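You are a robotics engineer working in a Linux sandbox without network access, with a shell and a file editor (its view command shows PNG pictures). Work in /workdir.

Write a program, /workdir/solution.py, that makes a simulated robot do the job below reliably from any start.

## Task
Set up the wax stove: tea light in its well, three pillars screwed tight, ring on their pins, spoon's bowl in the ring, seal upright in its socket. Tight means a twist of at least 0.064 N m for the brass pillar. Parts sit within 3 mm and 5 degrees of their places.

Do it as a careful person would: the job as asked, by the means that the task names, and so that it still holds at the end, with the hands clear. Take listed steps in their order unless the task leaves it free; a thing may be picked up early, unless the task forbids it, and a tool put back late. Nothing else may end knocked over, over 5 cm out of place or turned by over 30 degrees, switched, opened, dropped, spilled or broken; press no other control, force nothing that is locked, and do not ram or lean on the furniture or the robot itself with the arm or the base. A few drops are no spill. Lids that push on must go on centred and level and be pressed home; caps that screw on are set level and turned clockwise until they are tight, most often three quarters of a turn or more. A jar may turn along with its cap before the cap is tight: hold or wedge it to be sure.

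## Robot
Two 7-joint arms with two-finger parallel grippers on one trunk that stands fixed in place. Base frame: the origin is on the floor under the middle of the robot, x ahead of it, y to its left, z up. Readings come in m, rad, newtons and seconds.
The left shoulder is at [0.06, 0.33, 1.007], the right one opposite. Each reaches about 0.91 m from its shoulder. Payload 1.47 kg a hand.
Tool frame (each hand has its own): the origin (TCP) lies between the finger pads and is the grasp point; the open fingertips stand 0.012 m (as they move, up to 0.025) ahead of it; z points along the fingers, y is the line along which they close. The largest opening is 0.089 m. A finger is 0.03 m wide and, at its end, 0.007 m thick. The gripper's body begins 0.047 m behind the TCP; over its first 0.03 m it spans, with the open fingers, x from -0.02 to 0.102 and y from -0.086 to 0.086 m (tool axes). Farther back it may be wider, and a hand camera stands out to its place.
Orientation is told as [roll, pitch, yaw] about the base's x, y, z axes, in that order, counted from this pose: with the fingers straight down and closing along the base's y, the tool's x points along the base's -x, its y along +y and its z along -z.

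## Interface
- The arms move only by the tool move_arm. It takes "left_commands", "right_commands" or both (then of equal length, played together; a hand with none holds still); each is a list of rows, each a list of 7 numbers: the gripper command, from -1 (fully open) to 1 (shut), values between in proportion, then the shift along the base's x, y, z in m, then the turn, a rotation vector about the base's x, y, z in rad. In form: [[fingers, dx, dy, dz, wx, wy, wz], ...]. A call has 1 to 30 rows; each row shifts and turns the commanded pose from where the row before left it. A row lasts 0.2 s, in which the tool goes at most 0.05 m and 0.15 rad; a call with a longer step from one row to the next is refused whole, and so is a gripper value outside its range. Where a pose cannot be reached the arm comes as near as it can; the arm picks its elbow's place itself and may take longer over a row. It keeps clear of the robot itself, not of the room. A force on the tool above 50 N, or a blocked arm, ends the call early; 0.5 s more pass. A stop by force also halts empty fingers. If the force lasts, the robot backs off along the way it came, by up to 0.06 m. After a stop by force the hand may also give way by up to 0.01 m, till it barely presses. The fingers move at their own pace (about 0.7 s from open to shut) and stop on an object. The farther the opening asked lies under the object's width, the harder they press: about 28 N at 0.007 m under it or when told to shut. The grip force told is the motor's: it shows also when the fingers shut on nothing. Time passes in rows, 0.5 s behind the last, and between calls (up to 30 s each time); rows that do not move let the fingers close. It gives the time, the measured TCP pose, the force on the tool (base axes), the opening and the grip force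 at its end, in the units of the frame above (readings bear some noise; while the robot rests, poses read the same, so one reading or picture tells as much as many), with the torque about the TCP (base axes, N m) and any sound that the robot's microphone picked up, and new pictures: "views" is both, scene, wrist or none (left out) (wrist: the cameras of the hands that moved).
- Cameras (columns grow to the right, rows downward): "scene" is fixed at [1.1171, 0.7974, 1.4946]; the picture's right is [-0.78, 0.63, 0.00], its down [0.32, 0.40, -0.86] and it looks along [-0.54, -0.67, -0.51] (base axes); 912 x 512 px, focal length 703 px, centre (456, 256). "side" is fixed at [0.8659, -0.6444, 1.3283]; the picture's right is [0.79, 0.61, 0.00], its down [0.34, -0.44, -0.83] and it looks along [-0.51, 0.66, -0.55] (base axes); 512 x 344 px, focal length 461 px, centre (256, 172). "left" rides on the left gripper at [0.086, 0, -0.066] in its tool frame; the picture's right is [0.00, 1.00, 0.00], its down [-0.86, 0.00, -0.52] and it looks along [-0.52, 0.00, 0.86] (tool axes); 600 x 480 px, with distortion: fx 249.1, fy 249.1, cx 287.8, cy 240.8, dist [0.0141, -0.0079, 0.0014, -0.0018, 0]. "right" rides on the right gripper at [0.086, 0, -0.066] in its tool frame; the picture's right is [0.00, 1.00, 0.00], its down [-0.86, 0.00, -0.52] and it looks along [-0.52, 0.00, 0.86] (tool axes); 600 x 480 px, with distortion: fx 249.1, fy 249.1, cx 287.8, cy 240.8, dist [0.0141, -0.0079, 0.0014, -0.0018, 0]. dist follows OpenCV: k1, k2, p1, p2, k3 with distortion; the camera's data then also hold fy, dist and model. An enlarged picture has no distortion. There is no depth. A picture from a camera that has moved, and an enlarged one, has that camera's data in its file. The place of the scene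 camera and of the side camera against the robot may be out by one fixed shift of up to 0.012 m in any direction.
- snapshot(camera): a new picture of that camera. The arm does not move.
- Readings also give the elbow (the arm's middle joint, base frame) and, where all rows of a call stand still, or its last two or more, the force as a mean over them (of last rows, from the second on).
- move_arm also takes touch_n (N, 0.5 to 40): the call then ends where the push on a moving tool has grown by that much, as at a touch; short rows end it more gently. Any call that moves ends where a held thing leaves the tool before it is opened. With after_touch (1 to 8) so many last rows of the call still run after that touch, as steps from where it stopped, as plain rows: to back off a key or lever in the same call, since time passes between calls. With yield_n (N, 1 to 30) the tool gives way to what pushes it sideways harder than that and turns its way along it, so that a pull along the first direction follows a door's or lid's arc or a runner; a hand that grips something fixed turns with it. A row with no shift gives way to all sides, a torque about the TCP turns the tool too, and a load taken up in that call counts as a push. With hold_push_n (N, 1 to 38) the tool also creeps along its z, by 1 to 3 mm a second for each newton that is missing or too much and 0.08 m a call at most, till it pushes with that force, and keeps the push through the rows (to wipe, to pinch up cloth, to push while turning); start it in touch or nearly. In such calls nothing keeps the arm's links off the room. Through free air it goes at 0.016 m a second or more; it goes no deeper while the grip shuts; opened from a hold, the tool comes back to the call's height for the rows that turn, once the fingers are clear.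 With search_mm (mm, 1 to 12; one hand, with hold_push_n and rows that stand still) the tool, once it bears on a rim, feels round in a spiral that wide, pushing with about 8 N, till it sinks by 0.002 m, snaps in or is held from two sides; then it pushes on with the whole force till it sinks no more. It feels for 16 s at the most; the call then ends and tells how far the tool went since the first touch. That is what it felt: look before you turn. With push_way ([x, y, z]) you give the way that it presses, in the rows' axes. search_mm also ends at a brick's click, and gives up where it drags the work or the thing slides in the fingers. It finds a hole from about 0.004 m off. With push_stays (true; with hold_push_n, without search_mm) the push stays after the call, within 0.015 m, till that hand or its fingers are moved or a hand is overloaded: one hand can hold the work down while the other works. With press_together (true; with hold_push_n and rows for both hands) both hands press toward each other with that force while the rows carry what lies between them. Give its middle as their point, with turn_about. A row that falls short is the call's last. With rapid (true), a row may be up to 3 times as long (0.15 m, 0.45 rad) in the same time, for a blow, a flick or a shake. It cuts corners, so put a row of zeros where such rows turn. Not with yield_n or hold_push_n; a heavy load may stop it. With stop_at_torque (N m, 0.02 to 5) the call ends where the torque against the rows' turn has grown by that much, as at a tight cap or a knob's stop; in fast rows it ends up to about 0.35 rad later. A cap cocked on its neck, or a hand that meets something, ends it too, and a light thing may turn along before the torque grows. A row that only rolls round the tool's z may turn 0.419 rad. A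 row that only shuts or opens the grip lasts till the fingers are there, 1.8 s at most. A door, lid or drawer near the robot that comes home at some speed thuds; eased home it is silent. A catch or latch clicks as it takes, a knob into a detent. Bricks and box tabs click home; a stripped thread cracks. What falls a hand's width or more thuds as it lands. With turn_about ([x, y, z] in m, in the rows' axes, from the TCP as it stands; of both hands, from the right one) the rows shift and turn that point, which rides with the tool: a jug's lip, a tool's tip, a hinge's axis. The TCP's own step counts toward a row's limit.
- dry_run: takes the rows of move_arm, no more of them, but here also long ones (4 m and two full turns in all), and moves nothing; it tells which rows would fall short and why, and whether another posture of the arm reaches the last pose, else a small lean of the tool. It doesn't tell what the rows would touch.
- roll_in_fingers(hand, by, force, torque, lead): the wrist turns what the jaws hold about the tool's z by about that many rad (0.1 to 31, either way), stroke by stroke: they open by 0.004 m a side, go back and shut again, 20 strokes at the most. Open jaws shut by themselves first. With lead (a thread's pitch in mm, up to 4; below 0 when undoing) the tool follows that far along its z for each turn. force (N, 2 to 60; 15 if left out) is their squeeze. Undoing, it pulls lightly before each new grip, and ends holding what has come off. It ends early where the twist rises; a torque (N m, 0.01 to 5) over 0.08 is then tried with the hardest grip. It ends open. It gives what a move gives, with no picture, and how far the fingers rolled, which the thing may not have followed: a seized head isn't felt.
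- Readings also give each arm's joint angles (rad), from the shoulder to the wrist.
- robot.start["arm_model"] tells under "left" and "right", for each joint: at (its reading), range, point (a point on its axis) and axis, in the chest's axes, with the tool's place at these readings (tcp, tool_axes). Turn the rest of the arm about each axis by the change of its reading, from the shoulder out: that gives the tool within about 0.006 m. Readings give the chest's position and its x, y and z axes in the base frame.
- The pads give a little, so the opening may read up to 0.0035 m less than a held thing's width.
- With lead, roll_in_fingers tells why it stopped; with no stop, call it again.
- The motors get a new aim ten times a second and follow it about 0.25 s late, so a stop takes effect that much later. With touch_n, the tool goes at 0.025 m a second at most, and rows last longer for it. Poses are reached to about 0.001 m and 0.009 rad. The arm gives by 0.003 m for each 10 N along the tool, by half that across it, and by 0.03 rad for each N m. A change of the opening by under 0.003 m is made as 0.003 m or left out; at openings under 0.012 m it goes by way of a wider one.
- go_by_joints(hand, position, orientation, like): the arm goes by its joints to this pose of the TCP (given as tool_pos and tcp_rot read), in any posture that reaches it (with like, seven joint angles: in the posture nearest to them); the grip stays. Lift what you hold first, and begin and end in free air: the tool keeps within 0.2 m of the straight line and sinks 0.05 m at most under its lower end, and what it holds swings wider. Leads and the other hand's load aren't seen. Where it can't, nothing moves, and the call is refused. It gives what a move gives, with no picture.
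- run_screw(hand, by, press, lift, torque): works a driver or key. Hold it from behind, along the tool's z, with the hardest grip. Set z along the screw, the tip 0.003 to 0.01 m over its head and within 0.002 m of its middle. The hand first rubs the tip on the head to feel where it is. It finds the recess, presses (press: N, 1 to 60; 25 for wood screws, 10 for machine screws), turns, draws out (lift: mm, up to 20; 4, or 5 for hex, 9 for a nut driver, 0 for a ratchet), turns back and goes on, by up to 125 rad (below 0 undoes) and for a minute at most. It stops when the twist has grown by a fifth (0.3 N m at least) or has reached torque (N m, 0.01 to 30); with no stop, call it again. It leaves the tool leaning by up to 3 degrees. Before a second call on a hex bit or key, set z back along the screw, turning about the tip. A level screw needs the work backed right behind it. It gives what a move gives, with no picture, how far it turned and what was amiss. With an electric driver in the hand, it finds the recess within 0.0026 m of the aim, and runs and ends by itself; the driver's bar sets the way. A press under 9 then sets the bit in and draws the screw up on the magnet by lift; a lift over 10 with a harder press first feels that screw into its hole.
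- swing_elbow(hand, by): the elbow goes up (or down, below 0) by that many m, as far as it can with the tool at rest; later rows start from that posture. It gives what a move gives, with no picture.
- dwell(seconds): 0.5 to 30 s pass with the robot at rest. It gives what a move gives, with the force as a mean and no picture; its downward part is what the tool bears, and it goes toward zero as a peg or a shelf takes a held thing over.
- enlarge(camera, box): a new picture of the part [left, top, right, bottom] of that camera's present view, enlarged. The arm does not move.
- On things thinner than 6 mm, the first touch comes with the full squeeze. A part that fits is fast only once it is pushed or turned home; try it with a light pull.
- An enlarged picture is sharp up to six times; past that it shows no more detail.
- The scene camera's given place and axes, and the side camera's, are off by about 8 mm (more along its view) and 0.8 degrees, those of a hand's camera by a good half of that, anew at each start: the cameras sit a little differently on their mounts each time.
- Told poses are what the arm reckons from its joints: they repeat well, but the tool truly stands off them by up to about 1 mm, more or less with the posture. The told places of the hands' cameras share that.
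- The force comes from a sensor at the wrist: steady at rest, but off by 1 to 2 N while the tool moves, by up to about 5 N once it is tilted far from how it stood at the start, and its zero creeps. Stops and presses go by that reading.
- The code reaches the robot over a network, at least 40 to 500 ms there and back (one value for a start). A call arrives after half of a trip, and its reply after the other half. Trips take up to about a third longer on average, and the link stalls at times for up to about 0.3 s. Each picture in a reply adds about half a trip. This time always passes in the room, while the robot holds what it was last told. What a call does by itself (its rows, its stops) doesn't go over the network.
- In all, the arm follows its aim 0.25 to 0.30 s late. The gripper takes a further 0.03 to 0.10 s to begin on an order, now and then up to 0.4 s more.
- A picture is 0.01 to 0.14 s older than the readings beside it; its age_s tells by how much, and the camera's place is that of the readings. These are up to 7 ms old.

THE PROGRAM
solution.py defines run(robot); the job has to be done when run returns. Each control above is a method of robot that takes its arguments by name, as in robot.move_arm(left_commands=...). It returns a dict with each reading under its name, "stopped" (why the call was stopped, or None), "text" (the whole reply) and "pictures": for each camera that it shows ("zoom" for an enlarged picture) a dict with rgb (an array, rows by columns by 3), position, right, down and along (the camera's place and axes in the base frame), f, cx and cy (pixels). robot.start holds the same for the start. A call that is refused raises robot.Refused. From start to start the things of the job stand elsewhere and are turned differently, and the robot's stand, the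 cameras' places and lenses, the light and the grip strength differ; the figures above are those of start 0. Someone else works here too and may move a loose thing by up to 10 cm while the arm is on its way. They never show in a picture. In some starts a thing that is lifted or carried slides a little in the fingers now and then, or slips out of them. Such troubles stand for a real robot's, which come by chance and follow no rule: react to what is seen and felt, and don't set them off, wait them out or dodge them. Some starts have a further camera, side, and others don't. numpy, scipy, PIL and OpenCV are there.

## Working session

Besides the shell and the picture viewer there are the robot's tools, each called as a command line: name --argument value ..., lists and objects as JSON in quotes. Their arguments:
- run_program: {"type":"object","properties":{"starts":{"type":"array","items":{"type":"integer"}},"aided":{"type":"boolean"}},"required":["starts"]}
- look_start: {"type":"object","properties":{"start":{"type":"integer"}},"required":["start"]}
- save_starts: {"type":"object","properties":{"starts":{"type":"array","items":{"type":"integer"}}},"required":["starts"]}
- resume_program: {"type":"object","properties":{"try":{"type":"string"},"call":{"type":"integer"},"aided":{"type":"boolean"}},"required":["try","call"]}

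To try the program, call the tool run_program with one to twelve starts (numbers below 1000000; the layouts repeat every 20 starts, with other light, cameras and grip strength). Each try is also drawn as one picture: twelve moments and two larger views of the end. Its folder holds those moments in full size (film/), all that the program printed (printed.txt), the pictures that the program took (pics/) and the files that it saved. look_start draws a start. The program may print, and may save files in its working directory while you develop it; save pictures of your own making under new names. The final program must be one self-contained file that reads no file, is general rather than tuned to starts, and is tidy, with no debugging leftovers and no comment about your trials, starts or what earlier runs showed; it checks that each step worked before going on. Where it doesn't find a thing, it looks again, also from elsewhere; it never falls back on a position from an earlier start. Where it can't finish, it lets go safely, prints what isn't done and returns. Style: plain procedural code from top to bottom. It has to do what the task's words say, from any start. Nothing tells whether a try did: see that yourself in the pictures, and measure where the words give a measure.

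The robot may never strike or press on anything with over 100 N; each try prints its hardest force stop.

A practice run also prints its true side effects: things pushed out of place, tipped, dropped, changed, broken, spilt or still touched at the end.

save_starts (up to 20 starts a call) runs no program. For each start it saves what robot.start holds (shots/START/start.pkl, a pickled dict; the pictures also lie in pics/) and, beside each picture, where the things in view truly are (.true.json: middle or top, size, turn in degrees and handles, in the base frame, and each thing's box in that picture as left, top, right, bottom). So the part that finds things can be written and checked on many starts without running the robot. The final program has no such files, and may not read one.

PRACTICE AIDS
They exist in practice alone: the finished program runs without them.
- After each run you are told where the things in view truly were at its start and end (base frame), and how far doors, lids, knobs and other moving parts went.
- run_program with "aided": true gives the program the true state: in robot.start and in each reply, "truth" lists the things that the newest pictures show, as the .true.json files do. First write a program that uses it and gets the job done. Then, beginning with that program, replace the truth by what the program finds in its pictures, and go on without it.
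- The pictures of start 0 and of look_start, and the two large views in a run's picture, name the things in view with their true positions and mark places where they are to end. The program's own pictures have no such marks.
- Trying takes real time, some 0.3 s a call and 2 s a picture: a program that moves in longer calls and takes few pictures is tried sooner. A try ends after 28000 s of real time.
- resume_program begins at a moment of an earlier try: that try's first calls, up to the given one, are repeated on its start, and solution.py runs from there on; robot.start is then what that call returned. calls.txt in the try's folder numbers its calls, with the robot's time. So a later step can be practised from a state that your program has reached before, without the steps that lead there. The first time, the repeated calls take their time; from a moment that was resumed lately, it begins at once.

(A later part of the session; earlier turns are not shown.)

run_program --starts '[50,51,52,53,54,55,56,57,58,62,65,61]' --aided true

```text
start 50: the program crashed; ended at 10 s after 7 calls; force stops 0; side effects: none; picture: runs/013_start50/film.png
truly, at the start (base frame, m): marble stove base middle [0.481, 0.08, 0.774], turned -154.0 degrees; tea light middle [0.482, 0.38, 0.775], turned 52.0 degrees; brass ring middle [0.54, -0.076, 0.783], turned -89.0 degrees; melting spoon middle [0.464, -0.104, 0.784], turned -89.0 degrees; wax seal middle [0.478, -0.245, 0.801], turned 166.0 degrees; brass pillar middle [0.536, 0.4, 0.796], turned -96.0 degrees; brass pillar middle [0.53, 0.345, 0.796], turned -96.0 degrees; brass pillar middle [0.525, 0.291, 0.796], turned -96.0 degrees; spoon tray middle [0.513, -0.116, 0.772], turned -89.0 degrees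; brush cap middle [0.65, -0.207, 0.768], turned 10.0 degrees; water brush middle [0.712, 0.023, 0.769], turned -89.0 degrees; pillar tray middle [0.495, 0.349, 0.767], turned -96.0 degrees; mixing saucer middle [0.675, -0.34, 0.768], turned -90.0 degrees; scrap paper middle [0.791, -0.142, 0.763], its own corners [[0.69, -0.062, 0.763], [0.677, -0.202, 0.763], [0.893, -0.221, 0.763], [0.905, -0.082, 0.763]], 100% lying open
truly, at the end (base frame, m): marble stove base middle [0.481, 0.08, 0.774], turned -154.0 degrees; tea light middle [0.482, 0.38, 0.775], turned 52.0 degrees; brass ring middle [0.54, -0.076, 0.783], turned -89.0 degrees; melting spoon middle [0.464, -0.104, 0.784], turned -89.0 degrees; wax seal middle [0.478, -0.245, 0.801], turned 166.0 degrees; brass pillar middle [0.536, 0.4, 0.796], turned -96.0 degrees; brass pillar middle [0.53, 0.345, 0.796], turned -96.0 degrees; brass pillar middle [0.525, 0.291, 0.796], turned -96.0 degrees; water brush middle [0.712, 0.023, 0.769], turned -89.0 degrees; spoon tray middle [0.513, -0.116, 0.772], turned -89.0 degrees; pillar tray middle [0.495, 0.349, 0.767], turned -96.0 degrees; lemon pencil middle [0.738, 0.314, 0.769], turned -119.0 degrees; craft mat middle [0.839, 0.088, 0.761], turned -90.0 degrees; yellow pencil middle [0.745, 0.31, 0.769], turned -119.0 degrees; orange pencil middle [0.752, 0.305, 0.769], turned -119.0 degrees; scarlet pencil middle [0.759, 0.301, 0.769], turned -119.0 degrees
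Traceback (most recent call last):
  File "solution.py", line 1338, in run
    get_bearings(job)
    ~~~~~~~~~~~~^^^^^
  File "solution.py", line 867, in get_bearings
    find_base(job, hand)
    ~~~~~~~~~^^^^^^^^^^^
  File "solution.py", line 829, in find_base
    found = detect(job, views, "base", spot, radius + 0.06)
  File "solution.py", line 1411, in detect
    out = _detect(job, views, name, spot, radius); _quiet[0] = 0
  File "solution.py", line 751, in detect
    for T in candidates(views, name, spot, radius, job.table + np.array(rests) * MM):
             ~~~~~~~~~~^^^^^^^^^^^^^^^^^^^^^^^^^^^^^^^^^^^^^^^^^^^^^^^^^^^^^^^^^^^^^
  File "solution.py", line 710, in candidates
    end_for_end = frame(2 * centre_of(name, np.eye(4)), turn(np.pi * X))
                            ~~~~~~~~~^^^^^^^^^^^^^^^^^
  File "solution.py", line 723, in centre_of
    return apply(T, (BODIES[name].min(0) + BODIES[name].max(0)) / 2)
                     ~~~~~~^^^^^^
KeyError: 'base'

start 51: the program crashed; ended at 14 s after 7 calls; force stops 0; side effects: none; picture: runs/013_start51/film.png
truly, at the start (base frame, m): marble stove base middle [0.622, -0.039, 0.774], turned -14.0 degrees; tea light middle [0.692, 0.125, 0.768], turned 39.0 degrees; brass ring middle [0.66, -0.192, 0.783], turned -89.0 degrees; melting spoon middle [0.608, -0.28, 0.78], turned 12.0 degrees; wax seal middle [0.637, -0.345, 0.801], turned -166.0 degrees; brass pillar middle [0.673, 0.331, 0.796], turned -88.0 degrees; brass pillar middle [0.675, 0.276, 0.796], turned -88.0 degrees; brass pillar middle [0.676, 0.221, 0.796], turned -88.0 degrees; spoon tray middle [0.633, -0.233, 0.772], turned -89.0 degrees; pillar tray middle [0.64, 0.275, 0.767], turned -88.0 degrees
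truly, at the end (base frame, m): marble stove base middle [0.622, -0.039, 0.774], turned -14.0 degrees; tea light middle [0.692, 0.125, 0.768], turned 39.0 degrees; brass ring middle [0.66, -0.192, 0.783], turned -89.0 degrees; melting spoon middle [0.608, -0.28, 0.78], turned 12.0 degrees; wax seal middle [0.637, -0.345, 0.801], turned -166.0 degrees; brass pillar middle [0.673, 0.331, 0.796], turned -88.0 degrees; brass pillar middle [0.675, 0.276, 0.796], turned -88.0 degrees; brass pillar middle [0.676, 0.221, 0.796], turned -88.0 degrees; pillar tray middle [0.64, 0.275, 0.767], turned -88.0 degrees; spoon tray middle [0.633, -0.233, 0.772], turned -89.0 degrees; lemon pencil middle [0.888, 0.214, 0.769], turned -119.0 degrees; water brush middle [0.862, -0.078, 0.769], turned -89.0 degrees; yellow pencil middle [0.895, 0.209, 0.769], turned -119.0 degrees; orange pencil middle [0.902, 0.205, 0.769], turned -119.0 degrees; scarlet pencil middle [0.909, 0.201, 0.769], turned -119.0 degrees; cherry pencil middle [0.917, 0.197, 0.769], turned -119.0 degrees
Traceback (most recent call last):
  File "solution.py", line 1338, in run
    get_bearings(job)
    ~~~~~~~~~~~~^^^^^
  File "solution.py", line 867, in get_bearings
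    find_base(job, hand)
    ~~~~~~~~~^^^^^^^^^^^
  File "solution.py", line 829, in find_base
    found = detect(job, views, "base", spot, radius + 0.06)
  File "solution.py", line 1411, in detect
    out = _detect(job, views, name, spot, radius); _quiet[0] = 0
  File "solution.py", line 751, in detect
    for T in candidates(views, name, spot, radius, job.table + np.array(rests) * MM):
             ~~~~~~~~~~^^^^^^^^^^^^^^^^^^^^^^^^^^^^^^^^^^^^^^^^^^^^^^^^^^^^^^^^^^^^^
  File "solution.py", line 710, in candidates
    end_for_end = frame(2 * centre_of(name, np.eye(4)), turn(np.pi * X))
                            ~~~~~~~~~^^^^^^^^^^^^^^^^^
  File "solution.py", line 723, in centre_of
    return apply(T, (BODIES[name].min(0) + BODIES[name].max(0)) / 2)
                     ~~~~~~^^^^^^
KeyError: 'base'

start 52: the program crashed; ended at 12 s after 7 calls; force stops 0; side effects: none; picture: runs/013_start52/film.png
truly, at the start (base frame, m): marble stove base middle [0.504, 0.04, 0.774], turned -73.0 degrees; tea light middle [0.508, 0.34, 0.775], turned 82.0 degrees; brass ring middle [0.527, -0.149, 0.783], turned -85.0 degrees; melting spoon middle [0.476, -0.277, 0.777], turned -48.0 degrees; wax seal middle [0.622, -0.141, 0.801], turned 123.0 degrees; brass pillar middle [0.574, 0.327, 0.796], turned -106.0 degrees; brass pillar middle [0.559, 0.274, 0.796], turned -106.0 degrees; brass pillar middle [0.544, 0.221, 0.796], turned -106.0 degrees; pillar tray middle [0.525, 0.283, 0.767], turned -106.0 degrees; spoon tray middle [0.502, -0.191, 0.772], turned -85.0 degrees; lemon pencil middle [0.788, 0.264, 0.769], turned -119.0 degrees; yellow pencil middle [0.795, 0.259, 0.769], turned -119.0 degrees; orange pencil middle [0.802, 0.255,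 0.769], turned -119.0 degrees; scarlet pencil middle [0.809, 0.251, 0.769], turned -119.0 degrees; cherry pencil middle [0.817, 0.247, 0.769], turned -119.0 degrees; magenta pencil middle [0.824, 0.243, 0.769], turned -119.0 degrees
truly, at the end (base frame, m): marble stove base middle [0.504, 0.04, 0.774], turned -73.0 degrees; tea light middle [0.508, 0.34, 0.775], turned 82.0 degrees; brass ring middle [0.527, -0.149, 0.783], turned -85.0 degrees; melting spoon middle [0.476, -0.277, 0.777], turned -48.0 degrees; wax seal middle [0.622, -0.141, 0.801], turned 123.0 degrees; brass pillar middle [0.574, 0.327, 0.796], turned -106.0 degrees; brass pillar middle [0.559, 0.274, 0.796], turned -106.0 degrees; brass pillar middle [0.544, 0.221, 0.796], turned -106.0 degrees; pillar tray middle [0.525, 0.283, 0.767], turned -106.0 degrees; water brush middle [0.762, -0.028, 0.769], turned -89.0 degrees; lemon pencil middle [0.788, 0.264, 0.769], turned -119.0 degrees; yellow pencil middle [0.795, 0.259, 0.769], turned -119.0 degrees; orange pencil middle [0.802, 0.255, 0.769], turned -119.0 degrees; scarlet pencil middle [0.809, 0.251, 0.769], turned -119.0 degrees; cherry pencil middle [0.817, 0.247, 0.769], turned -119.0 degrees; spoon tray middle [0.502, -0.191, 0.772], turned -85.0 degrees
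Traceback (most recent call last):
  File "solution.py", line 1338, in run
    get_bearings(job)
    ~~~~~~~~~~~~^^^^^
  File "solution.py", line 867, in get_bearings
    find_base(job, hand)
    ~~~~~~~~~^^^^^^^^^^^
  File "solution.py", line 829, in find_base
    found = detect(job, views, "base", spot, radius + 0.06)
  File "solution.py", line 1411, in detect
    out = _detect(job, views, name, spot, radius); _quiet[0] = 0
  File "solution.py", line 751, in detect
    for T in candidates(views, name, spot, radius, job.table + np.array(rests) * MM):
             ~~~~~~~~~~^^^^^^^^^^^^^^^^^^^^^^^^^^^^^^^^^^^^^^^^^^^^^^^^^^^^^^^^^^^^^
  File "solution.py", line 710, in candidates
    end_for_end = frame(2 * centre_of(name, np.eye(4)), turn(np.pi * X))
                            ~~~~~~~~~^^^^^^^^^^^^^^^^^
  File "solution.py", line 723, in centre_of
    return apply(T, (BODIES[name].min(0) + BODIES[name].max(0)) / 2)
                     ~~~~~~^^^^^^
KeyError: 'base'

start 53: the program crashed; ended at 19 s after 8 calls; force stops 0; side effects: none; picture: runs/013_start53/film.png
truly, at the start (base frame, m): marble stove base middle [0.466, -0.102, 0.774], turned -165.0 degrees; tea light middle [0.41, 0.162, 0.775], turned 58.0 degrees; brass ring middle [0.517, -0.29, 0.783], turned -97.0 degrees; melting spoon middle [0.399, -0.337, 0.774], turned 121.0 degrees; wax seal middle [0.483, -0.36, 0.809], turned -77.0 degrees; brass pillar middle [0.492, 0.252, 0.796], turned -84.0 degrees; brass pillar middle [0.498, 0.198, 0.796], turned -84.0 degrees; brass pillar middle [0.504, 0.143, 0.796], turned -84.0 degrees; spoon tray middle [0.484, -0.326, 0.772], turned -97.0 degrees; brush cap middle [0.65, -0.357, 0.768], turned 10.0 degrees; mixing saucer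 middle [0.675, -0.49, 0.768], turned -90.0 degrees; sponge middle [0.66, -0.62, 0.776]; pillar tray middle [0.463, 0.194, 0.767], turned -84.0 degrees; scrap paper middle [0.791, -0.292, 0.763], its own corners [[0.69, -0.213, 0.763], [0.677, -0.352, 0.763], [0.892, -0.371, 0.763], [0.905, -0.232, 0.763]], 100% lying open; water brush middle [0.712, -0.128, 0.769], turned -89.0 degrees
truly, at the end (base frame, m): marble stove base middle [0.466, -0.102, 0.774], turned -165.0 degrees; tea light middle [0.41, 0.162, 0.775], turned 58.0 degrees; brass ring middle [0.517, -0.29, 0.783], turned -97.0 degrees; melting spoon middle [0.399, -0.337, 0.774], turned 121.0 degrees; wax seal middle [0.483, -0.36, 0.809], turned -77.0 degrees; brass pillar middle [0.492, 0.252, 0.796], turned -84.0 degrees; brass pillar middle [0.498, 0.198, 0.796], turned -84.0 degrees; brass pillar middle [0.504, 0.143, 0.796], turned -84.0 degrees; pillar tray middle [0.463, 0.194, 0.767], turned -84.0 degrees; water brush middle [0.712, -0.128, 0.769], turned -89.0 degrees; spoon tray middle [0.484, -0.326, 0.772], turned -97.0 degrees; lemon pencil middle [0.738, 0.164, 0.769], turned -119.0 degrees; yellow pencil middle [0.745, 0.159, 0.769], turned -119.0 degrees; orange pencil middle [0.752, 0.155, 0.769], turned -119.0 degrees; scarlet pencil middle [0.759, 0.151, 0.769], turned -119.0 degrees; cherry pencil middle [0.767, 0.147, 0.769], turned -119.0 degrees
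Traceback (most recent call last):
  File "solution.py", line 1338, in run
    get_bearings(job)
    ~~~~~~~~~~~~^^^^^
  File "solution.py", line 867, in get_bearings
    find_base(job, hand)
    ~~~~~~~~~^^^^^^^^^^^
  File "solution.py", line 829, in find_base
    found = detect(job, views, "base", spot, radius + 0.06)
  File "solution.py", line 1411, in detect
    out = _detect(job, views, name, spot, radius); _quiet[0] = 0
  File "solution.py", line 751, in detect
    for T in candidates(views, name, spot, radius, job.table + np.array(rests) * MM):
             ~~~~~~~~~~^^^^^^^^^^^^^^^^^^^^^^^^^^^^^^^^^^^^^^^^^^^^^^^^^^^^^^^^^^^^^
  File "solution.py", line 710, in candidates
    end_for_end = frame(2 * centre_of(name, np.eye(4)), turn(np.pi * X))
                            ~~~~~~~~~^^^^^^^^^^^^^^^^^
  File "solution.py", line 723, in centre_of
    return apply(T, (BODIES[name].min(0) + BODIES[name].max(0)) / 2)
                     ~~~~~~^^^^^^
KeyError: 'base'

start 54: the program crashed; ended at 11 s after 7 calls; force stops 0; side effects: none; picture: runs/013_start54/film.png
truly, at the start (base frame, m): marble stove base middle [0.565, 0.008, 0.774], turned -22.0 degrees; tea light middle [0.571, 0.166, 0.775], turned 84.0 degrees; brass ring middle [0.613, -0.179, 0.783], turned -102.0 degrees; melting spoon middle [0.503, -0.203, 0.775], turned -72.0 degrees; wax seal middle [0.578, -0.244, 0.809], turned 180.0 degrees; brass pillar middle [0.592, 0.28, 0.796], turned -74.0 degrees; brass pillar middle [0.607, 0.227, 0.796], turned -74.0 degrees; brass pillar middle [0.622, 0.174, 0.796], turned -74.0 degrees; spoon tray middle [0.578, -0.212, 0.772], turned -102.0 degrees; pillar tray middle [0.574, 0.217, 0.767], turned -74.0 degrees; brush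 cap middle [0.75, -0.307, 0.768], turned 10.0 degrees; mixing saucer middle [0.775, -0.44, 0.768], turned -90.0 degrees; sponge middle [0.76, -0.57, 0.776]; water brush middle [0.812, -0.078, 0.769], turned -89.0 degrees
truly, at the end (base frame, m): marble stove base middle [0.565, 0.008, 0.774], turned -22.0 degrees; tea light middle [0.571, 0.166, 0.775], turned 84.0 degrees; brass ring middle [0.613, -0.179, 0.783], turned -102.0 degrees; melting spoon middle [0.503, -0.203, 0.775], turned -72.0 degrees; wax seal middle [0.578, -0.244, 0.809], turned 180.0 degrees; brass pillar middle [0.592, 0.28, 0.796], turned -74.0 degrees; brass pillar middle [0.607, 0.227, 0.796], turned -74.0 degrees; brass pillar middle [0.622, 0.174, 0.796], turned -74.0 degrees; pillar tray middle [0.574, 0.217, 0.767], turned -74.0 degrees; spoon tray middle [0.578, -0.212, 0.772], turned -102.0 degrees; water brush middle [0.812, -0.078, 0.769], turned -89.0 degrees; lemon pencil middle [0.838, 0.214, 0.769], turned -119.0 degrees; yellow pencil middle [0.845, 0.209, 0.769], turned -119.0 degrees; orange pencil middle [0.852, 0.205, 0.769], turned -119.0 degrees; scarlet pencil middle [0.859, 0.201, 0.769], turned -119.0 degrees; cherry pencil middle [0.867, 0.197, 0.769], turned -119.0 degrees
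Traceback (most recent call last):
  File "solution.py", line 1338, in run
    get_bearings(job)
    ~~~~~~~~~~~~^^^^^
  File "solution.py", line 867, in get_bearings
    find_base(job, hand)
    ~~~~~~~~~^^^^^^^^^^^
  File "solution.py", line 829, in find_base
    found = detect(job, views, "base", spot, radius + 0.06)
  File "solution.py", line 1411, in detect
    out = _detect(job, views, name, spot, radius); _quiet[0] = 0
  File "solution.py", line 751, in detect
    for T in candidates(views, name, spot, radius, job.table + np.array(rests) * MM):
             ~~~~~~~~~~^^^^^^^^^^^^^^^^^^^^^^^^^^^^^^^^^^^^^^^^^^^^^^^^^^^^^^^^^^^^^
  File "solution.py", line 710, in candidates
    end_for_end = frame(2 * centre_of(name, np.eye(4)), turn(np.pi * X))
                            ~~~~~~~~~^^^^^^^^^^^^^^^^^
  File "solution.py", line 723, in centre_of
    return apply(T, (BODIES[name].min(0) + BODIES[name].max(0)) / 2)
                     ~~~~~~^^^^^^
KeyError: 'base'

start 55: the program crashed; ended at 11 s after 7 calls; force stops 0; side effects: none; picture: runs/013_start55/film.png
truly, at the start (base frame, m): marble stove base middle [0.576, 0.12, 0.774], turned 136.0 degrees; tea light middle [0.512, 0.339, 0.775], turned -75.0 degrees; brass ring middle [0.608, -0.095, 0.783], turned -89.0 degrees; melting spoon middle [0.533, -0.124, 0.784], turned -89.0 degrees; wax seal middle [0.617, -0.189, 0.809], turned -89.0 degrees; brass pillar middle [0.579, 0.435, 0.796], turned -81.0 degrees; brass pillar middle [0.588, 0.38, 0.796], turned -81.0 degrees; brass pillar middle [0.597, 0.326, 0.796], turned -81.0 degrees; spoon tray middle [0.581, -0.135, 0.772], turned -89.0 degrees; brush cap middle [0.75, -0.207, 0.768], turned 10.0 degrees; water brush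 middle [0.812, 0.022, 0.769], turned -89.0 degrees; pillar tray middle [0.553, 0.375, 0.767], turned -81.0 degrees
truly, at the end (base frame, m): marble stove base middle [0.576, 0.12, 0.774], turned 136.0 degrees; tea light middle [0.512, 0.339, 0.775], turned -75.0 degrees; brass ring middle [0.608, -0.095, 0.783], turned -89.0 degrees; melting spoon middle [0.533, -0.124, 0.784], turned -89.0 degrees; wax seal middle [0.617, -0.189, 0.809], turned -89.0 degrees; brass pillar middle [0.579, 0.435, 0.796], turned -81.0 degrees; brass pillar middle [0.588, 0.38, 0.796], turned -81.0 degrees; brass pillar middle [0.597, 0.326, 0.796], turned -81.0 degrees; spoon tray middle [0.581, -0.135, 0.772], turned -89.0 degrees; water brush middle [0.812, 0.022, 0.769], turned -89.0 degrees; pillar tray middle [0.553, 0.375, 0.767], turned -81.0 degrees; lemon pencil middle [0.838, 0.314, 0.769], turned -119.0 degrees; yellow pencil middle [0.845, 0.309, 0.769], turned -119.0 degrees; brush cap middle [0.75, -0.207, 0.768], turned 10.0 degrees; orange pencil middle [0.852, 0.305, 0.769], turned -119.0 degrees; scarlet pencil middle [0.859, 0.301, 0.769], turned -119.0 degrees
Traceback (most recent call last):
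  File "solution.py", line 1338, in run
    get_bearings(job)
    ~~~~~~~~~~~~^^^^^
  File "solution.py", line 867, in get_bearings
    find_base(job, hand)
    ~~~~~~~~~^^^^^^^^^^^
  File "solution.py", line 829, in find_base
    found = detect(job, views, "base", spot, radius + 0.06)
  File "solution.py", line 1411, in detect
    out = _detect(job, views, name, spot, radius); _quiet[0] = 0
  File "solution.py", line 751, in detect
    for T in candidates(views, name, spot, radius, job.table + np.array(rests) * MM):
             ~~~~~~~~~~^^^^^^^^^^^^^^^^^^^^^^^^^^^^^^^^^^^^^^^^^^^^^^^^^^^^^^^^^^^^^
  File "solution.py", line 710, in candidates
    end_for_end = frame(2 * centre_of(name, np.eye(4)), turn(np.pi * X))
                            ~~~~~~~~~^^^^^^^^^^^^^^^^^
  File "solution.py", line 723, in centre_of
    return apply(T, (BODIES[name].min(0) + BODIES[name].max(0)) / 2)
                     ~~~~~~^^^^^^
KeyError: 'base'

start 56: the program crashed; ended at 12 s after 7 calls; force stops 0; side effects: none; picture: runs/013_start56/film.png
truly, at the start (base frame, m): marble stove base middle [0.473, 0.108, 0.774], turned -148.0 degrees; tea light middle [0.43, 0.346, 0.775], turned 52.0 degrees; brass ring middle [0.487, -0.085, 0.783], turned -101.0 degrees; melting spoon middle [0.407, -0.097, 0.784], turned -101.0 degrees; wax seal middle [0.395, -0.215, 0.801], turned 121.0 degrees; brass pillar middle [0.499, 0.413, 0.796], turned -99.0 degrees; brass pillar middle [0.491, 0.358, 0.796], turned -99.0 degrees; brass pillar middle [0.482, 0.304, 0.796], turned -99.0 degrees; spoon tray middle [0.452, -0.119, 0.772], turned -101.0 degrees; brush cap middle [0.65, -0.207, 0.768], turned 10.0 degrees; pillar tray middle [0.456, 0.364, 0.767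], turned -99.0 degrees; water brush middle [0.712, 0.022, 0.769], turned -89.0 degrees; mixing saucer middle [0.675, -0.34, 0.768], turned -90.0 degrees; scrap paper middle [0.791, -0.142, 0.763], its own corners [[0.69, -0.063, 0.763], [0.677, -0.202, 0.763], [0.892, -0.221, 0.763], [0.905, -0.082, 0.763]], 100% lying open
truly, at the end (base frame, m): marble stove base middle [0.473, 0.108, 0.774], turned -148.0 degrees; tea light middle [0.43, 0.346, 0.775], turned 52.0 degrees; brass ring middle [0.487, -0.085, 0.783], turned -101.0 degrees; melting spoon middle [0.407, -0.097, 0.784], turned -101.0 degrees; wax seal middle [0.395, -0.215, 0.801], turned 121.0 degrees; brass pillar middle [0.499, 0.413, 0.796], turned -99.0 degrees; brass pillar middle [0.491, 0.358, 0.796], turned -99.0 degrees; brass pillar middle [0.482, 0.304, 0.796], turned -99.0 degrees; water brush middle [0.712, 0.022, 0.769], turned -89.0 degrees; pillar tray middle [0.456, 0.364, 0.767], turned -99.0 degrees; spoon tray middle [0.452, -0.119, 0.772], turned -101.0 degrees; lemon pencil middle [0.738, 0.314, 0.769], turned -119.0 degrees; yellow pencil middle [0.745, 0.309, 0.769], turned -119.0 degrees; orange pencil middle [0.752, 0.305, 0.769], turned -119.0 degrees; craft mat middle [0.839, 0.087, 0.761], turned -90.0 degrees; scarlet pencil middle [0.759, 0.301, 0.769], turned -119.0 degrees
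Traceback (most recent call last):
  File "solution.py", line 1338, in run
    get_bearings(job)
    ~~~~~~~~~~~~^^^^^
  File "solution.py", line 867, in get_bearings
    find_base(job, hand)
    ~~~~~~~~~^^^^^^^^^^^
  File "solution.py", line 829, in find_base
    found = detect(job, views, "base", spot, radius + 0.06)
  File "solution.py", line 1411, in detect
    out = _detect(job, views, name, spot, radius); _quiet[0] = 0
  File "solution.py", line 751, in detect
    for T in candidates(views, name, spot, radius, job.table + np.array(rests) * MM):
             ~~~~~~~~~~^^^^^^^^^^^^^^^^^^^^^^^^^^^^^^^^^^^^^^^^^^^^^^^^^^^^^^^^^^^^^
  File "solution.py", line 710, in candidates
    end_for_end = frame(2 * centre_of(name, np.eye(4)), turn(np.pi * X))
                            ~~~~~~~~~^^^^^^^^^^^^^^^^^
  File "solution.py", line 723, in centre_of
    return apply(T, (BODIES[name].min(0) + BODIES[name].max(0)) / 2)
                     ~~~~~~^^^^^^
KeyError: 'base'

start 57: the program crashed; ended at 12 s after 7 calls; force stops 0; side effects: none; picture: runs/013_start57/film.png
truly, at the start (base frame, m): marble stove base middle [0.485, 0.017, 0.776], turned -49.0 degrees; tea light middle [0.426, 0.234, 0.775], turned 37.0 degrees; brass ring middle [0.482, -0.234, 0.783], turned -95.0 degrees; melting spoon middle [0.354, -0.187, 0.767], turned -137.0 degrees; wax seal middle [0.436, -0.323, 0.809], turned -137.0 degrees; brass pillar middle [0.471, 0.335, 0.796], turned -88.0 degrees; brass pillar middle [0.473, 0.281, 0.796], turned -88.0 degrees; brass pillar middle [0.475, 0.226, 0.796], turned -88.0 degrees; spoon tray middle [0.45, -0.271, 0.772], turned -95.0 degrees; brush cap middle [0.6, -0.307, 0.768], turned 10.0 degrees; pillar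 tray middle [0.438, 0.279, 0.767], turned -88.0 degrees; water brush middle [0.662, -0.078, 0.769], turned -125.0 degrees; mixing saucer middle [0.625, -0.44, 0.768], turned -90.0 degrees
truly, at the end (base frame, m): marble stove base middle [0.485, 0.017, 0.776], turned -49.0 degrees; tea light middle [0.426, 0.234, 0.775], turned 37.0 degrees; brass ring middle [0.482, -0.234, 0.783], turned -95.0 degrees; melting spoon middle [0.354, -0.187, 0.767], turned -137.0 degrees; wax seal middle [0.436, -0.323, 0.809], turned -137.0 degrees; brass pillar middle [0.471, 0.335, 0.796], turned -88.0 degrees; brass pillar middle [0.473, 0.281, 0.796], turned -88.0 degrees; brass pillar middle [0.475, 0.226, 0.796], turned -88.0 degrees; lemon pencil middle [0.688, 0.214, 0.769], turned -119.0 degrees; yellow pencil middle [0.695, 0.209, 0.769], turned -119.0 degrees; orange pencil middle [0.702, 0.205, 0.769], turned -119.0 degrees; scarlet pencil middle [0.709, 0.201, 0.769], turned -119.0 degrees; cherry pencil middle [0.717, 0.197, 0.769], turned -119.0 degrees; magenta pencil middle [0.724, 0.193, 0.769], turned -119.0 degrees; crimson pencil middle [0.731, 0.19, 0.769], turned -119.0 degrees; violet pencil middle [0.738, 0.184, 0.769], turned -119.0 degrees
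Traceback (most recent call last):
  File "solution.py", line 1338, in run
    get_bearings(job)
    ~~~~~~~~~~~~^^^^^
  File "solution.py", line 867, in get_bearings
    find_base(job, hand)
    ~~~~~~~~~^^^^^^^^^^^
  File "solution.py", line 829, in find_base
    found = detect(job, views, "base", spot, radius + 0.06)
  File "solution.py", line 1411, in detect
    out = _detect(job, views, name, spot, radius); _quiet[0] = 0
  File "solution.py", line 751, in detect
    for T in candidates(views, name, spot, radius, job.table + np.array(rests) * MM):
             ~~~~~~~~~~^^^^^^^^^^^^^^^^^^^^^^^^^^^^^^^^^^^^^^^^^^^^^^^^^^^^^^^^^^^^^
  File "solution.py", line 710, in candidates
    end_for_end = frame(2 * centre_of(name, np.eye(4)), turn(np.pi * X))
                            ~~~~~~~~~^^^^^^^^^^^^^^^^^
  File "solution.py", line 723, in centre_of
    return apply(T, (BODIES[name].min(0) + BODIES[name].max(0)) / 2)
                     ~~~~~~^^^^^^
KeyError: 'base'

start 58: the program crashed; ended at 14 s after 7 calls; force stops 0; side effects: none; picture: runs/013_start58/film.png
truly, at the start (base frame, m): marble stove base middle [0.564, -0.068, 0.774], turned 24.0 degrees; tea light middle [0.571, 0.287, 0.767], turned 156.0 degrees; brass ring middle [0.617, -0.272, 0.783], turned -89.0 degrees; melting spoon middle [0.5, -0.387, 0.767], turned -78.0 degrees; wax seal middle [0.626, -0.367, 0.809], turned -89.0 degrees; brass pillar middle [0.629, 0.205, 0.796], turned -111.0 degrees; brass pillar middle [0.609, 0.153, 0.796], turned -111.0 degrees; brass pillar middle [0.59, 0.102, 0.796], turned -111.0 degrees; pillar tray middle [0.577, 0.166, 0.767], turned -111.0 degrees; spoon tray middle [0.59, -0.313, 0.772], turned -89.0 degrees
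truly, at the end (base frame, m): marble stove base middle [0.564, -0.068, 0.774], turned 24.0 degrees; tea light middle [0.571, 0.287, 0.767], turned 156.0 degrees; brass ring middle [0.617, -0.272, 0.783], turned -89.0 degrees; melting spoon middle [0.5, -0.387, 0.767], turned -78.0 degrees; wax seal middle [0.626, -0.367, 0.809], turned -89.0 degrees; brass pillar middle [0.629, 0.205, 0.796], turned -111.0 degrees; brass pillar middle [0.609, 0.153, 0.796], turned -111.0 degrees; brass pillar middle [0.59, 0.102, 0.796], turned -111.0 degrees; pillar tray middle [0.577, 0.166, 0.767], turned -111.0 degrees; lemon pencil middle [0.838, 0.164, 0.769], turned -119.0 degrees; yellow pencil middle [0.845, 0.159, 0.769], turned -119.0 degrees; orange pencil middle [0.852, 0.155, 0.769], turned -119.0 degrees; scarlet pencil middle [0.859, 0.151, 0.769], turned -119.0 degrees; cherry pencil middle [0.867, 0.147, 0.769], turned -119.0 degrees; magenta pencil middle [0.874, 0.143, 0.769], turned -119.0 degrees; crimson pencil middle [0.881, 0.14, 0.769], turned -119.0 degrees
Traceback (most recent call last):
  File "solution.py", line 1338, in run
    get_bearings(job)
    ~~~~~~~~~~~~^^^^^
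  File "solution.py", line 867, in get_bearings
    find_base(job, hand)
    ~~~~~~~~~^^^^^^^^^^^
  File "solution.py", line 829, in find_base
    found = detect(job, views, "base", spot, radius + 0.06)
  File "solution.py", line 1411, in detect
    out = _detect(job, views, name, spot, radius); _quiet[0] = 0
  File "solution.py", line 751, in detect
    for T in candidates(views, name, spot, radius, job.table + np.array(rests) * MM):
             ~~~~~~~~~~^^^^^^^^^^^^^^^^^^^^^^^^^^^^^^^^^^^^^^^^^^^^^^^^^^^^^^^^^^^^^
  File "solution.py", line 710, in candidates
    end_for_end = frame(2 * centre_of(name, np.eye(4)), turn(np.pi * X))
                            ~~~~~~~~~^^^^^^^^^^^^^^^^^
  File "solution.py", line 723, in centre_of
    return apply(T, (BODIES[name].min(0) + BODIES[name].max(0)) / 2)
                     ~~~~~~^^^^^^
KeyError: 'base'

start 62: the program crashed; ended at 13 s after 7 calls; force stops 0; side effects: none; picture: runs/013_start62/film.png
truly, at the start (base frame, m): marble stove base middle [0.46, 0.138, 0.774], turned 12.0 degrees; tea light middle [0.447, 0.309, 0.775], turned 156.0 degrees; brass ring middle [0.533, -0.048, 0.783], turned -93.0 degrees; melting spoon middle [0.425, -0.079, 0.783], turned 85.0 degrees; wax seal middle [0.562, -0.229, 0.801], turned 176.0 degrees; brass pillar middle [0.533, 0.41, 0.796], turned -104.0 degrees; brass pillar middle [0.52, 0.357, 0.796], turned -104.0 degrees; brass pillar middle [0.506, 0.303, 0.796], turned -104.0 degrees; spoon tray middle [0.502, -0.087, 0.772], turned -93.0 degrees; pillar tray middle [0.486, 0.365, 0.767], turned -104.0 degrees; brush cap middle [0.65, -0.207, 0.768], turned 10.0 degrees
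truly, at the end (base frame, m): marble stove base middle [0.46, 0.138, 0.774], turned 12.0 degrees; tea light middle [0.447, 0.309, 0.775], turned 156.0 degrees; brass ring middle [0.533, -0.048, 0.783], turned -93.0 degrees; melting spoon middle [0.425, -0.079, 0.783], turned 85.0 degrees; wax seal middle [0.562, -0.229, 0.801], turned 176.0 degrees; brass pillar middle [0.533, 0.41, 0.796], turned -104.0 degrees; brass pillar middle [0.52, 0.357, 0.796], turned -104.0 degrees; brass pillar middle [0.506, 0.303, 0.796], turned -104.0 degrees; water brush middle [0.712, 0.022, 0.769], turned -89.0 degrees; spoon tray middle [0.502, -0.087, 0.772], turned -93.0 degrees; pillar tray middle [0.486, 0.365, 0.767], turned -104.0 degrees; lemon pencil middle [0.738, 0.314, 0.769], turned -119.0 degrees; yellow pencil middle [0.745, 0.309, 0.769], turned -119.0 degrees; orange pencil middle [0.752, 0.305, 0.769], turned -119.0 degrees; craft mat middle [0.839, 0.087, 0.761], turned -90.0 degrees; scarlet pencil middle [0.759, 0.301, 0.769], turned -119.0 degrees
Traceback (most recent call last):
  File "solution.py", line 1338, in run
    get_bearings(job)
    ~~~~~~~~~~~~^^^^^
  File "solution.py", line 867, in get_bearings
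    find_base(job, hand)
    ~~~~~~~~~^^^^^^^^^^^
  File "solution.py", line 829, in find_base
    found = detect(job, views, "base", spot, radius + 0.06)
  File "solution.py", line 1411, in detect
    out = _detect(job, views, name, spot, radius); _quiet[0] = 0
  File "solution.py", line 751, in detect
    for T in candidates(views, name, spot, radius, job.table + np.array(rests) * MM):
             ~~~~~~~~~~^^^^^^^^^^^^^^^^^^^^^^^^^^^^^^^^^^^^^^^^^^^^^^^^^^^^^^^^^^^^^
  File "solution.py", line 710, in candidates
    end_for_end = frame(2 * centre_of(name, np.eye(4)), turn(np.pi * X))
                            ~~~~~~~~~^^^^^^^^^^^^^^^^^
  File "solution.py", line 723, in centre_of
    return apply(T, (BODIES[name].min(0) + BODIES[name].max(0)) / 2)
                     ~~~~~~^^^^^^
KeyError: 'base'

start 65: the program crashed; ended at 13 s after 7 calls; force stops 0; side effects: none; picture: runs/013_start65/film.png
truly, at the start (base frame, m): marble stove base middle [0.576, 0.025, 0.774], turned -15.0 degrees; tea light middle [0.689, 0.284, 0.768], turned 172.0 degrees; brass ring middle [0.583, -0.155, 0.783], turned -80.0 degrees; melting spoon middle [0.528, -0.331, 0.776], turned -89.0 degrees; wax seal middle [0.6, -0.344, 0.801], turned -151.0 degrees; brass pillar middle [0.599, 0.289, 0.796], turned -82.0 degrees; brass pillar middle [0.607, 0.234, 0.796], turned -82.0 degrees; brass pillar middle [0.614, 0.18, 0.796], turned -82.0 degrees; pillar tray middle [0.572, 0.23, 0.767], turned -82.0 degrees; spoon tray middle [0.563, -0.199, 0.772], turned -80.0 degrees; brush cap middle [0.75, -0.307, 0.768], turned 10.0 degrees
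truly, at the end (base frame, m): marble stove base middle [0.576, 0.025, 0.774], turned -15.0 degrees; tea light middle [0.689, 0.284, 0.768], turned 172.0 degrees; brass ring middle [0.583, -0.155, 0.783], turned -80.0 degrees; melting spoon middle [0.528, -0.331, 0.776], turned -89.0 degrees; wax seal middle [0.6, -0.344, 0.801], turned -151.0 degrees; brass pillar middle [0.599, 0.289, 0.796], turned -82.0 degrees; brass pillar middle [0.607, 0.234, 0.796], turned -82.0 degrees; brass pillar middle [0.614, 0.18, 0.796], turned -82.0 degrees; pillar tray middle [0.572, 0.23, 0.767], turned -82.0 degrees; spoon tray middle [0.563, -0.199, 0.772], turned -80.0 degrees; lemon pencil middle [0.838, 0.214, 0.769], turned -119.0 degrees; yellow pencil middle [0.845, 0.209, 0.769], turned -119.0 degrees; orange pencil middle [0.852, 0.205, 0.769], turned -119.0 degrees; water brush middle [0.812, -0.078, 0.769], turned -89.0 degrees; scarlet pencil middle [0.859, 0.201, 0.769], turned -119.0 degrees; cherry pencil middle [0.867, 0.197, 0.769], turned -119.0 degrees
Traceback (most recent call last):
  File "solution.py", line 1338, in run
    get_bearings(job)
    ~~~~~~~~~~~~^^^^^
  File "solution.py", line 867, in get_bearings
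    find_base(job, hand)
    ~~~~~~~~~^^^^^^^^^^^
  File "solution.py", line 829, in find_base
    found = detect(job, views, "base", spot, radius + 0.06)
  File "solution.py", line 1411, in detect
    out = _detect(job, views, name, spot, radius); _quiet[0] = 0
  File "solution.py", line 751, in detect
    for T in candidates(views, name, spot, radius, job.table + np.array(rests) * MM):
             ~~~~~~~~~~^^^^^^^^^^^^^^^^^^^^^^^^^^^^^^^^^^^^^^^^^^^^^^^^^^^^^^^^^^^^^
  File "solution.py", line 710, in candidates
    end_for_end = frame(2 * centre_of(name, np.eye(4)), turn(np.pi * X))
                            ~~~~~~~~~^^^^^^^^^^^^^^^^^
  File "solution.py", line 723, in centre_of
    return apply(T, (BODIES[name].min(0) + BODIES[name].max(0)) / 2)
                     ~~~~~~^^^^^^
KeyError: 'base'

start 61: the program crashed; ended at 15 s after 8 calls; force stops 0; side effects: none; picture: runs/013_start61/film.png
truly, at the start (base frame, m): marble stove base middle [0.627, -0.05, 0.774], turned -47.0 degrees; tea light middle [0.541, 0.19, 0.768], turned 151.0 degrees; brass ring middle [0.669, -0.272, 0.783], turned -90.0 degrees; melting spoon middle [0.536, -0.35, 0.776], turned 136.0 degrees; wax seal middle [0.649, -0.358, 0.809], turned 141.0 degrees; brass pillar middle [0.694, 0.232, 0.796], turned -95.0 degrees; brass pillar middle [0.689, 0.177, 0.796], turned -95.0 degrees; brass pillar middle [0.685, 0.122, 0.796], turned -95.0 degrees; spoon tray middle [0.642, -0.312, 0.772], turned -90.0 degrees; brush cap middle [0.8, -0.357, 0.768], turned 10.0 degrees; mixing saucer middle [0.825, -0.49, 0.768], turned -90.0 degrees; water brush middle [0.862, -0.128, 0.769], turned -89.0 degrees
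truly, at the end (base frame, m): marble stove base middle [0.627, -0.05, 0.774], turned -47.0 degrees; tea light middle [0.541, 0.19, 0.768], turned 151.0 degrees; brass ring middle [0.669, -0.272, 0.783], turned -90.0 degrees; melting spoon middle [0.536, -0.35, 0.776], turned 136.0 degrees; wax seal middle [0.649, -0.358, 0.809], turned 141.0 degrees; brass pillar middle [0.694, 0.232, 0.796], turned -95.0 degrees; brass pillar middle [0.689, 0.177, 0.796], turned -95.0 degrees; brass pillar middle [0.685, 0.122, 0.796], turned -95.0 degrees; pillar tray middle [0.655, 0.18, 0.767], turned -95.0 degrees
Traceback (most recent call last):
  File "solution.py", line 1338, in run
    get_bearings(job)
    ~~~~~~~~~~~~^^^^^
  File "solution.py", line 867, in get_bearings
    find_base(job, hand)
    ~~~~~~~~~^^^^^^^^^^^
  File "solution.py", line 829, in find_base
    found = detect(job, views, "base", spot, radius + 0.06)
  File "solution.py", line 1411, in detect
    out = _detect(job, views, name, spot, radius); _quiet[0] = 0
  File "solution.py", line 751, in detect
    for T in candidates(views, name, spot, radius, job.table + np.array(rests) * MM):
             ~~~~~~~~~~^^^^^^^^^^^^^^^^^^^^^^^^^^^^^^^^^^^^^^^^^^^^^^^^^^^^^^^^^^^^^
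  File "solution.py", line 710, in candidates
    end_for_end = frame(2 * centre_of(name, np.eye(4)), turn(np.pi * X))
                            ~~~~~~~~~^^^^^^^^^^^^^^^^^
  File "solution.py", line 723, in centre_of
    return apply(T, (BODIES[name].min(0) + BODIES[name].max(0)) / 2)
                     ~~~~~~^^^^^^
KeyError: 'base'
```

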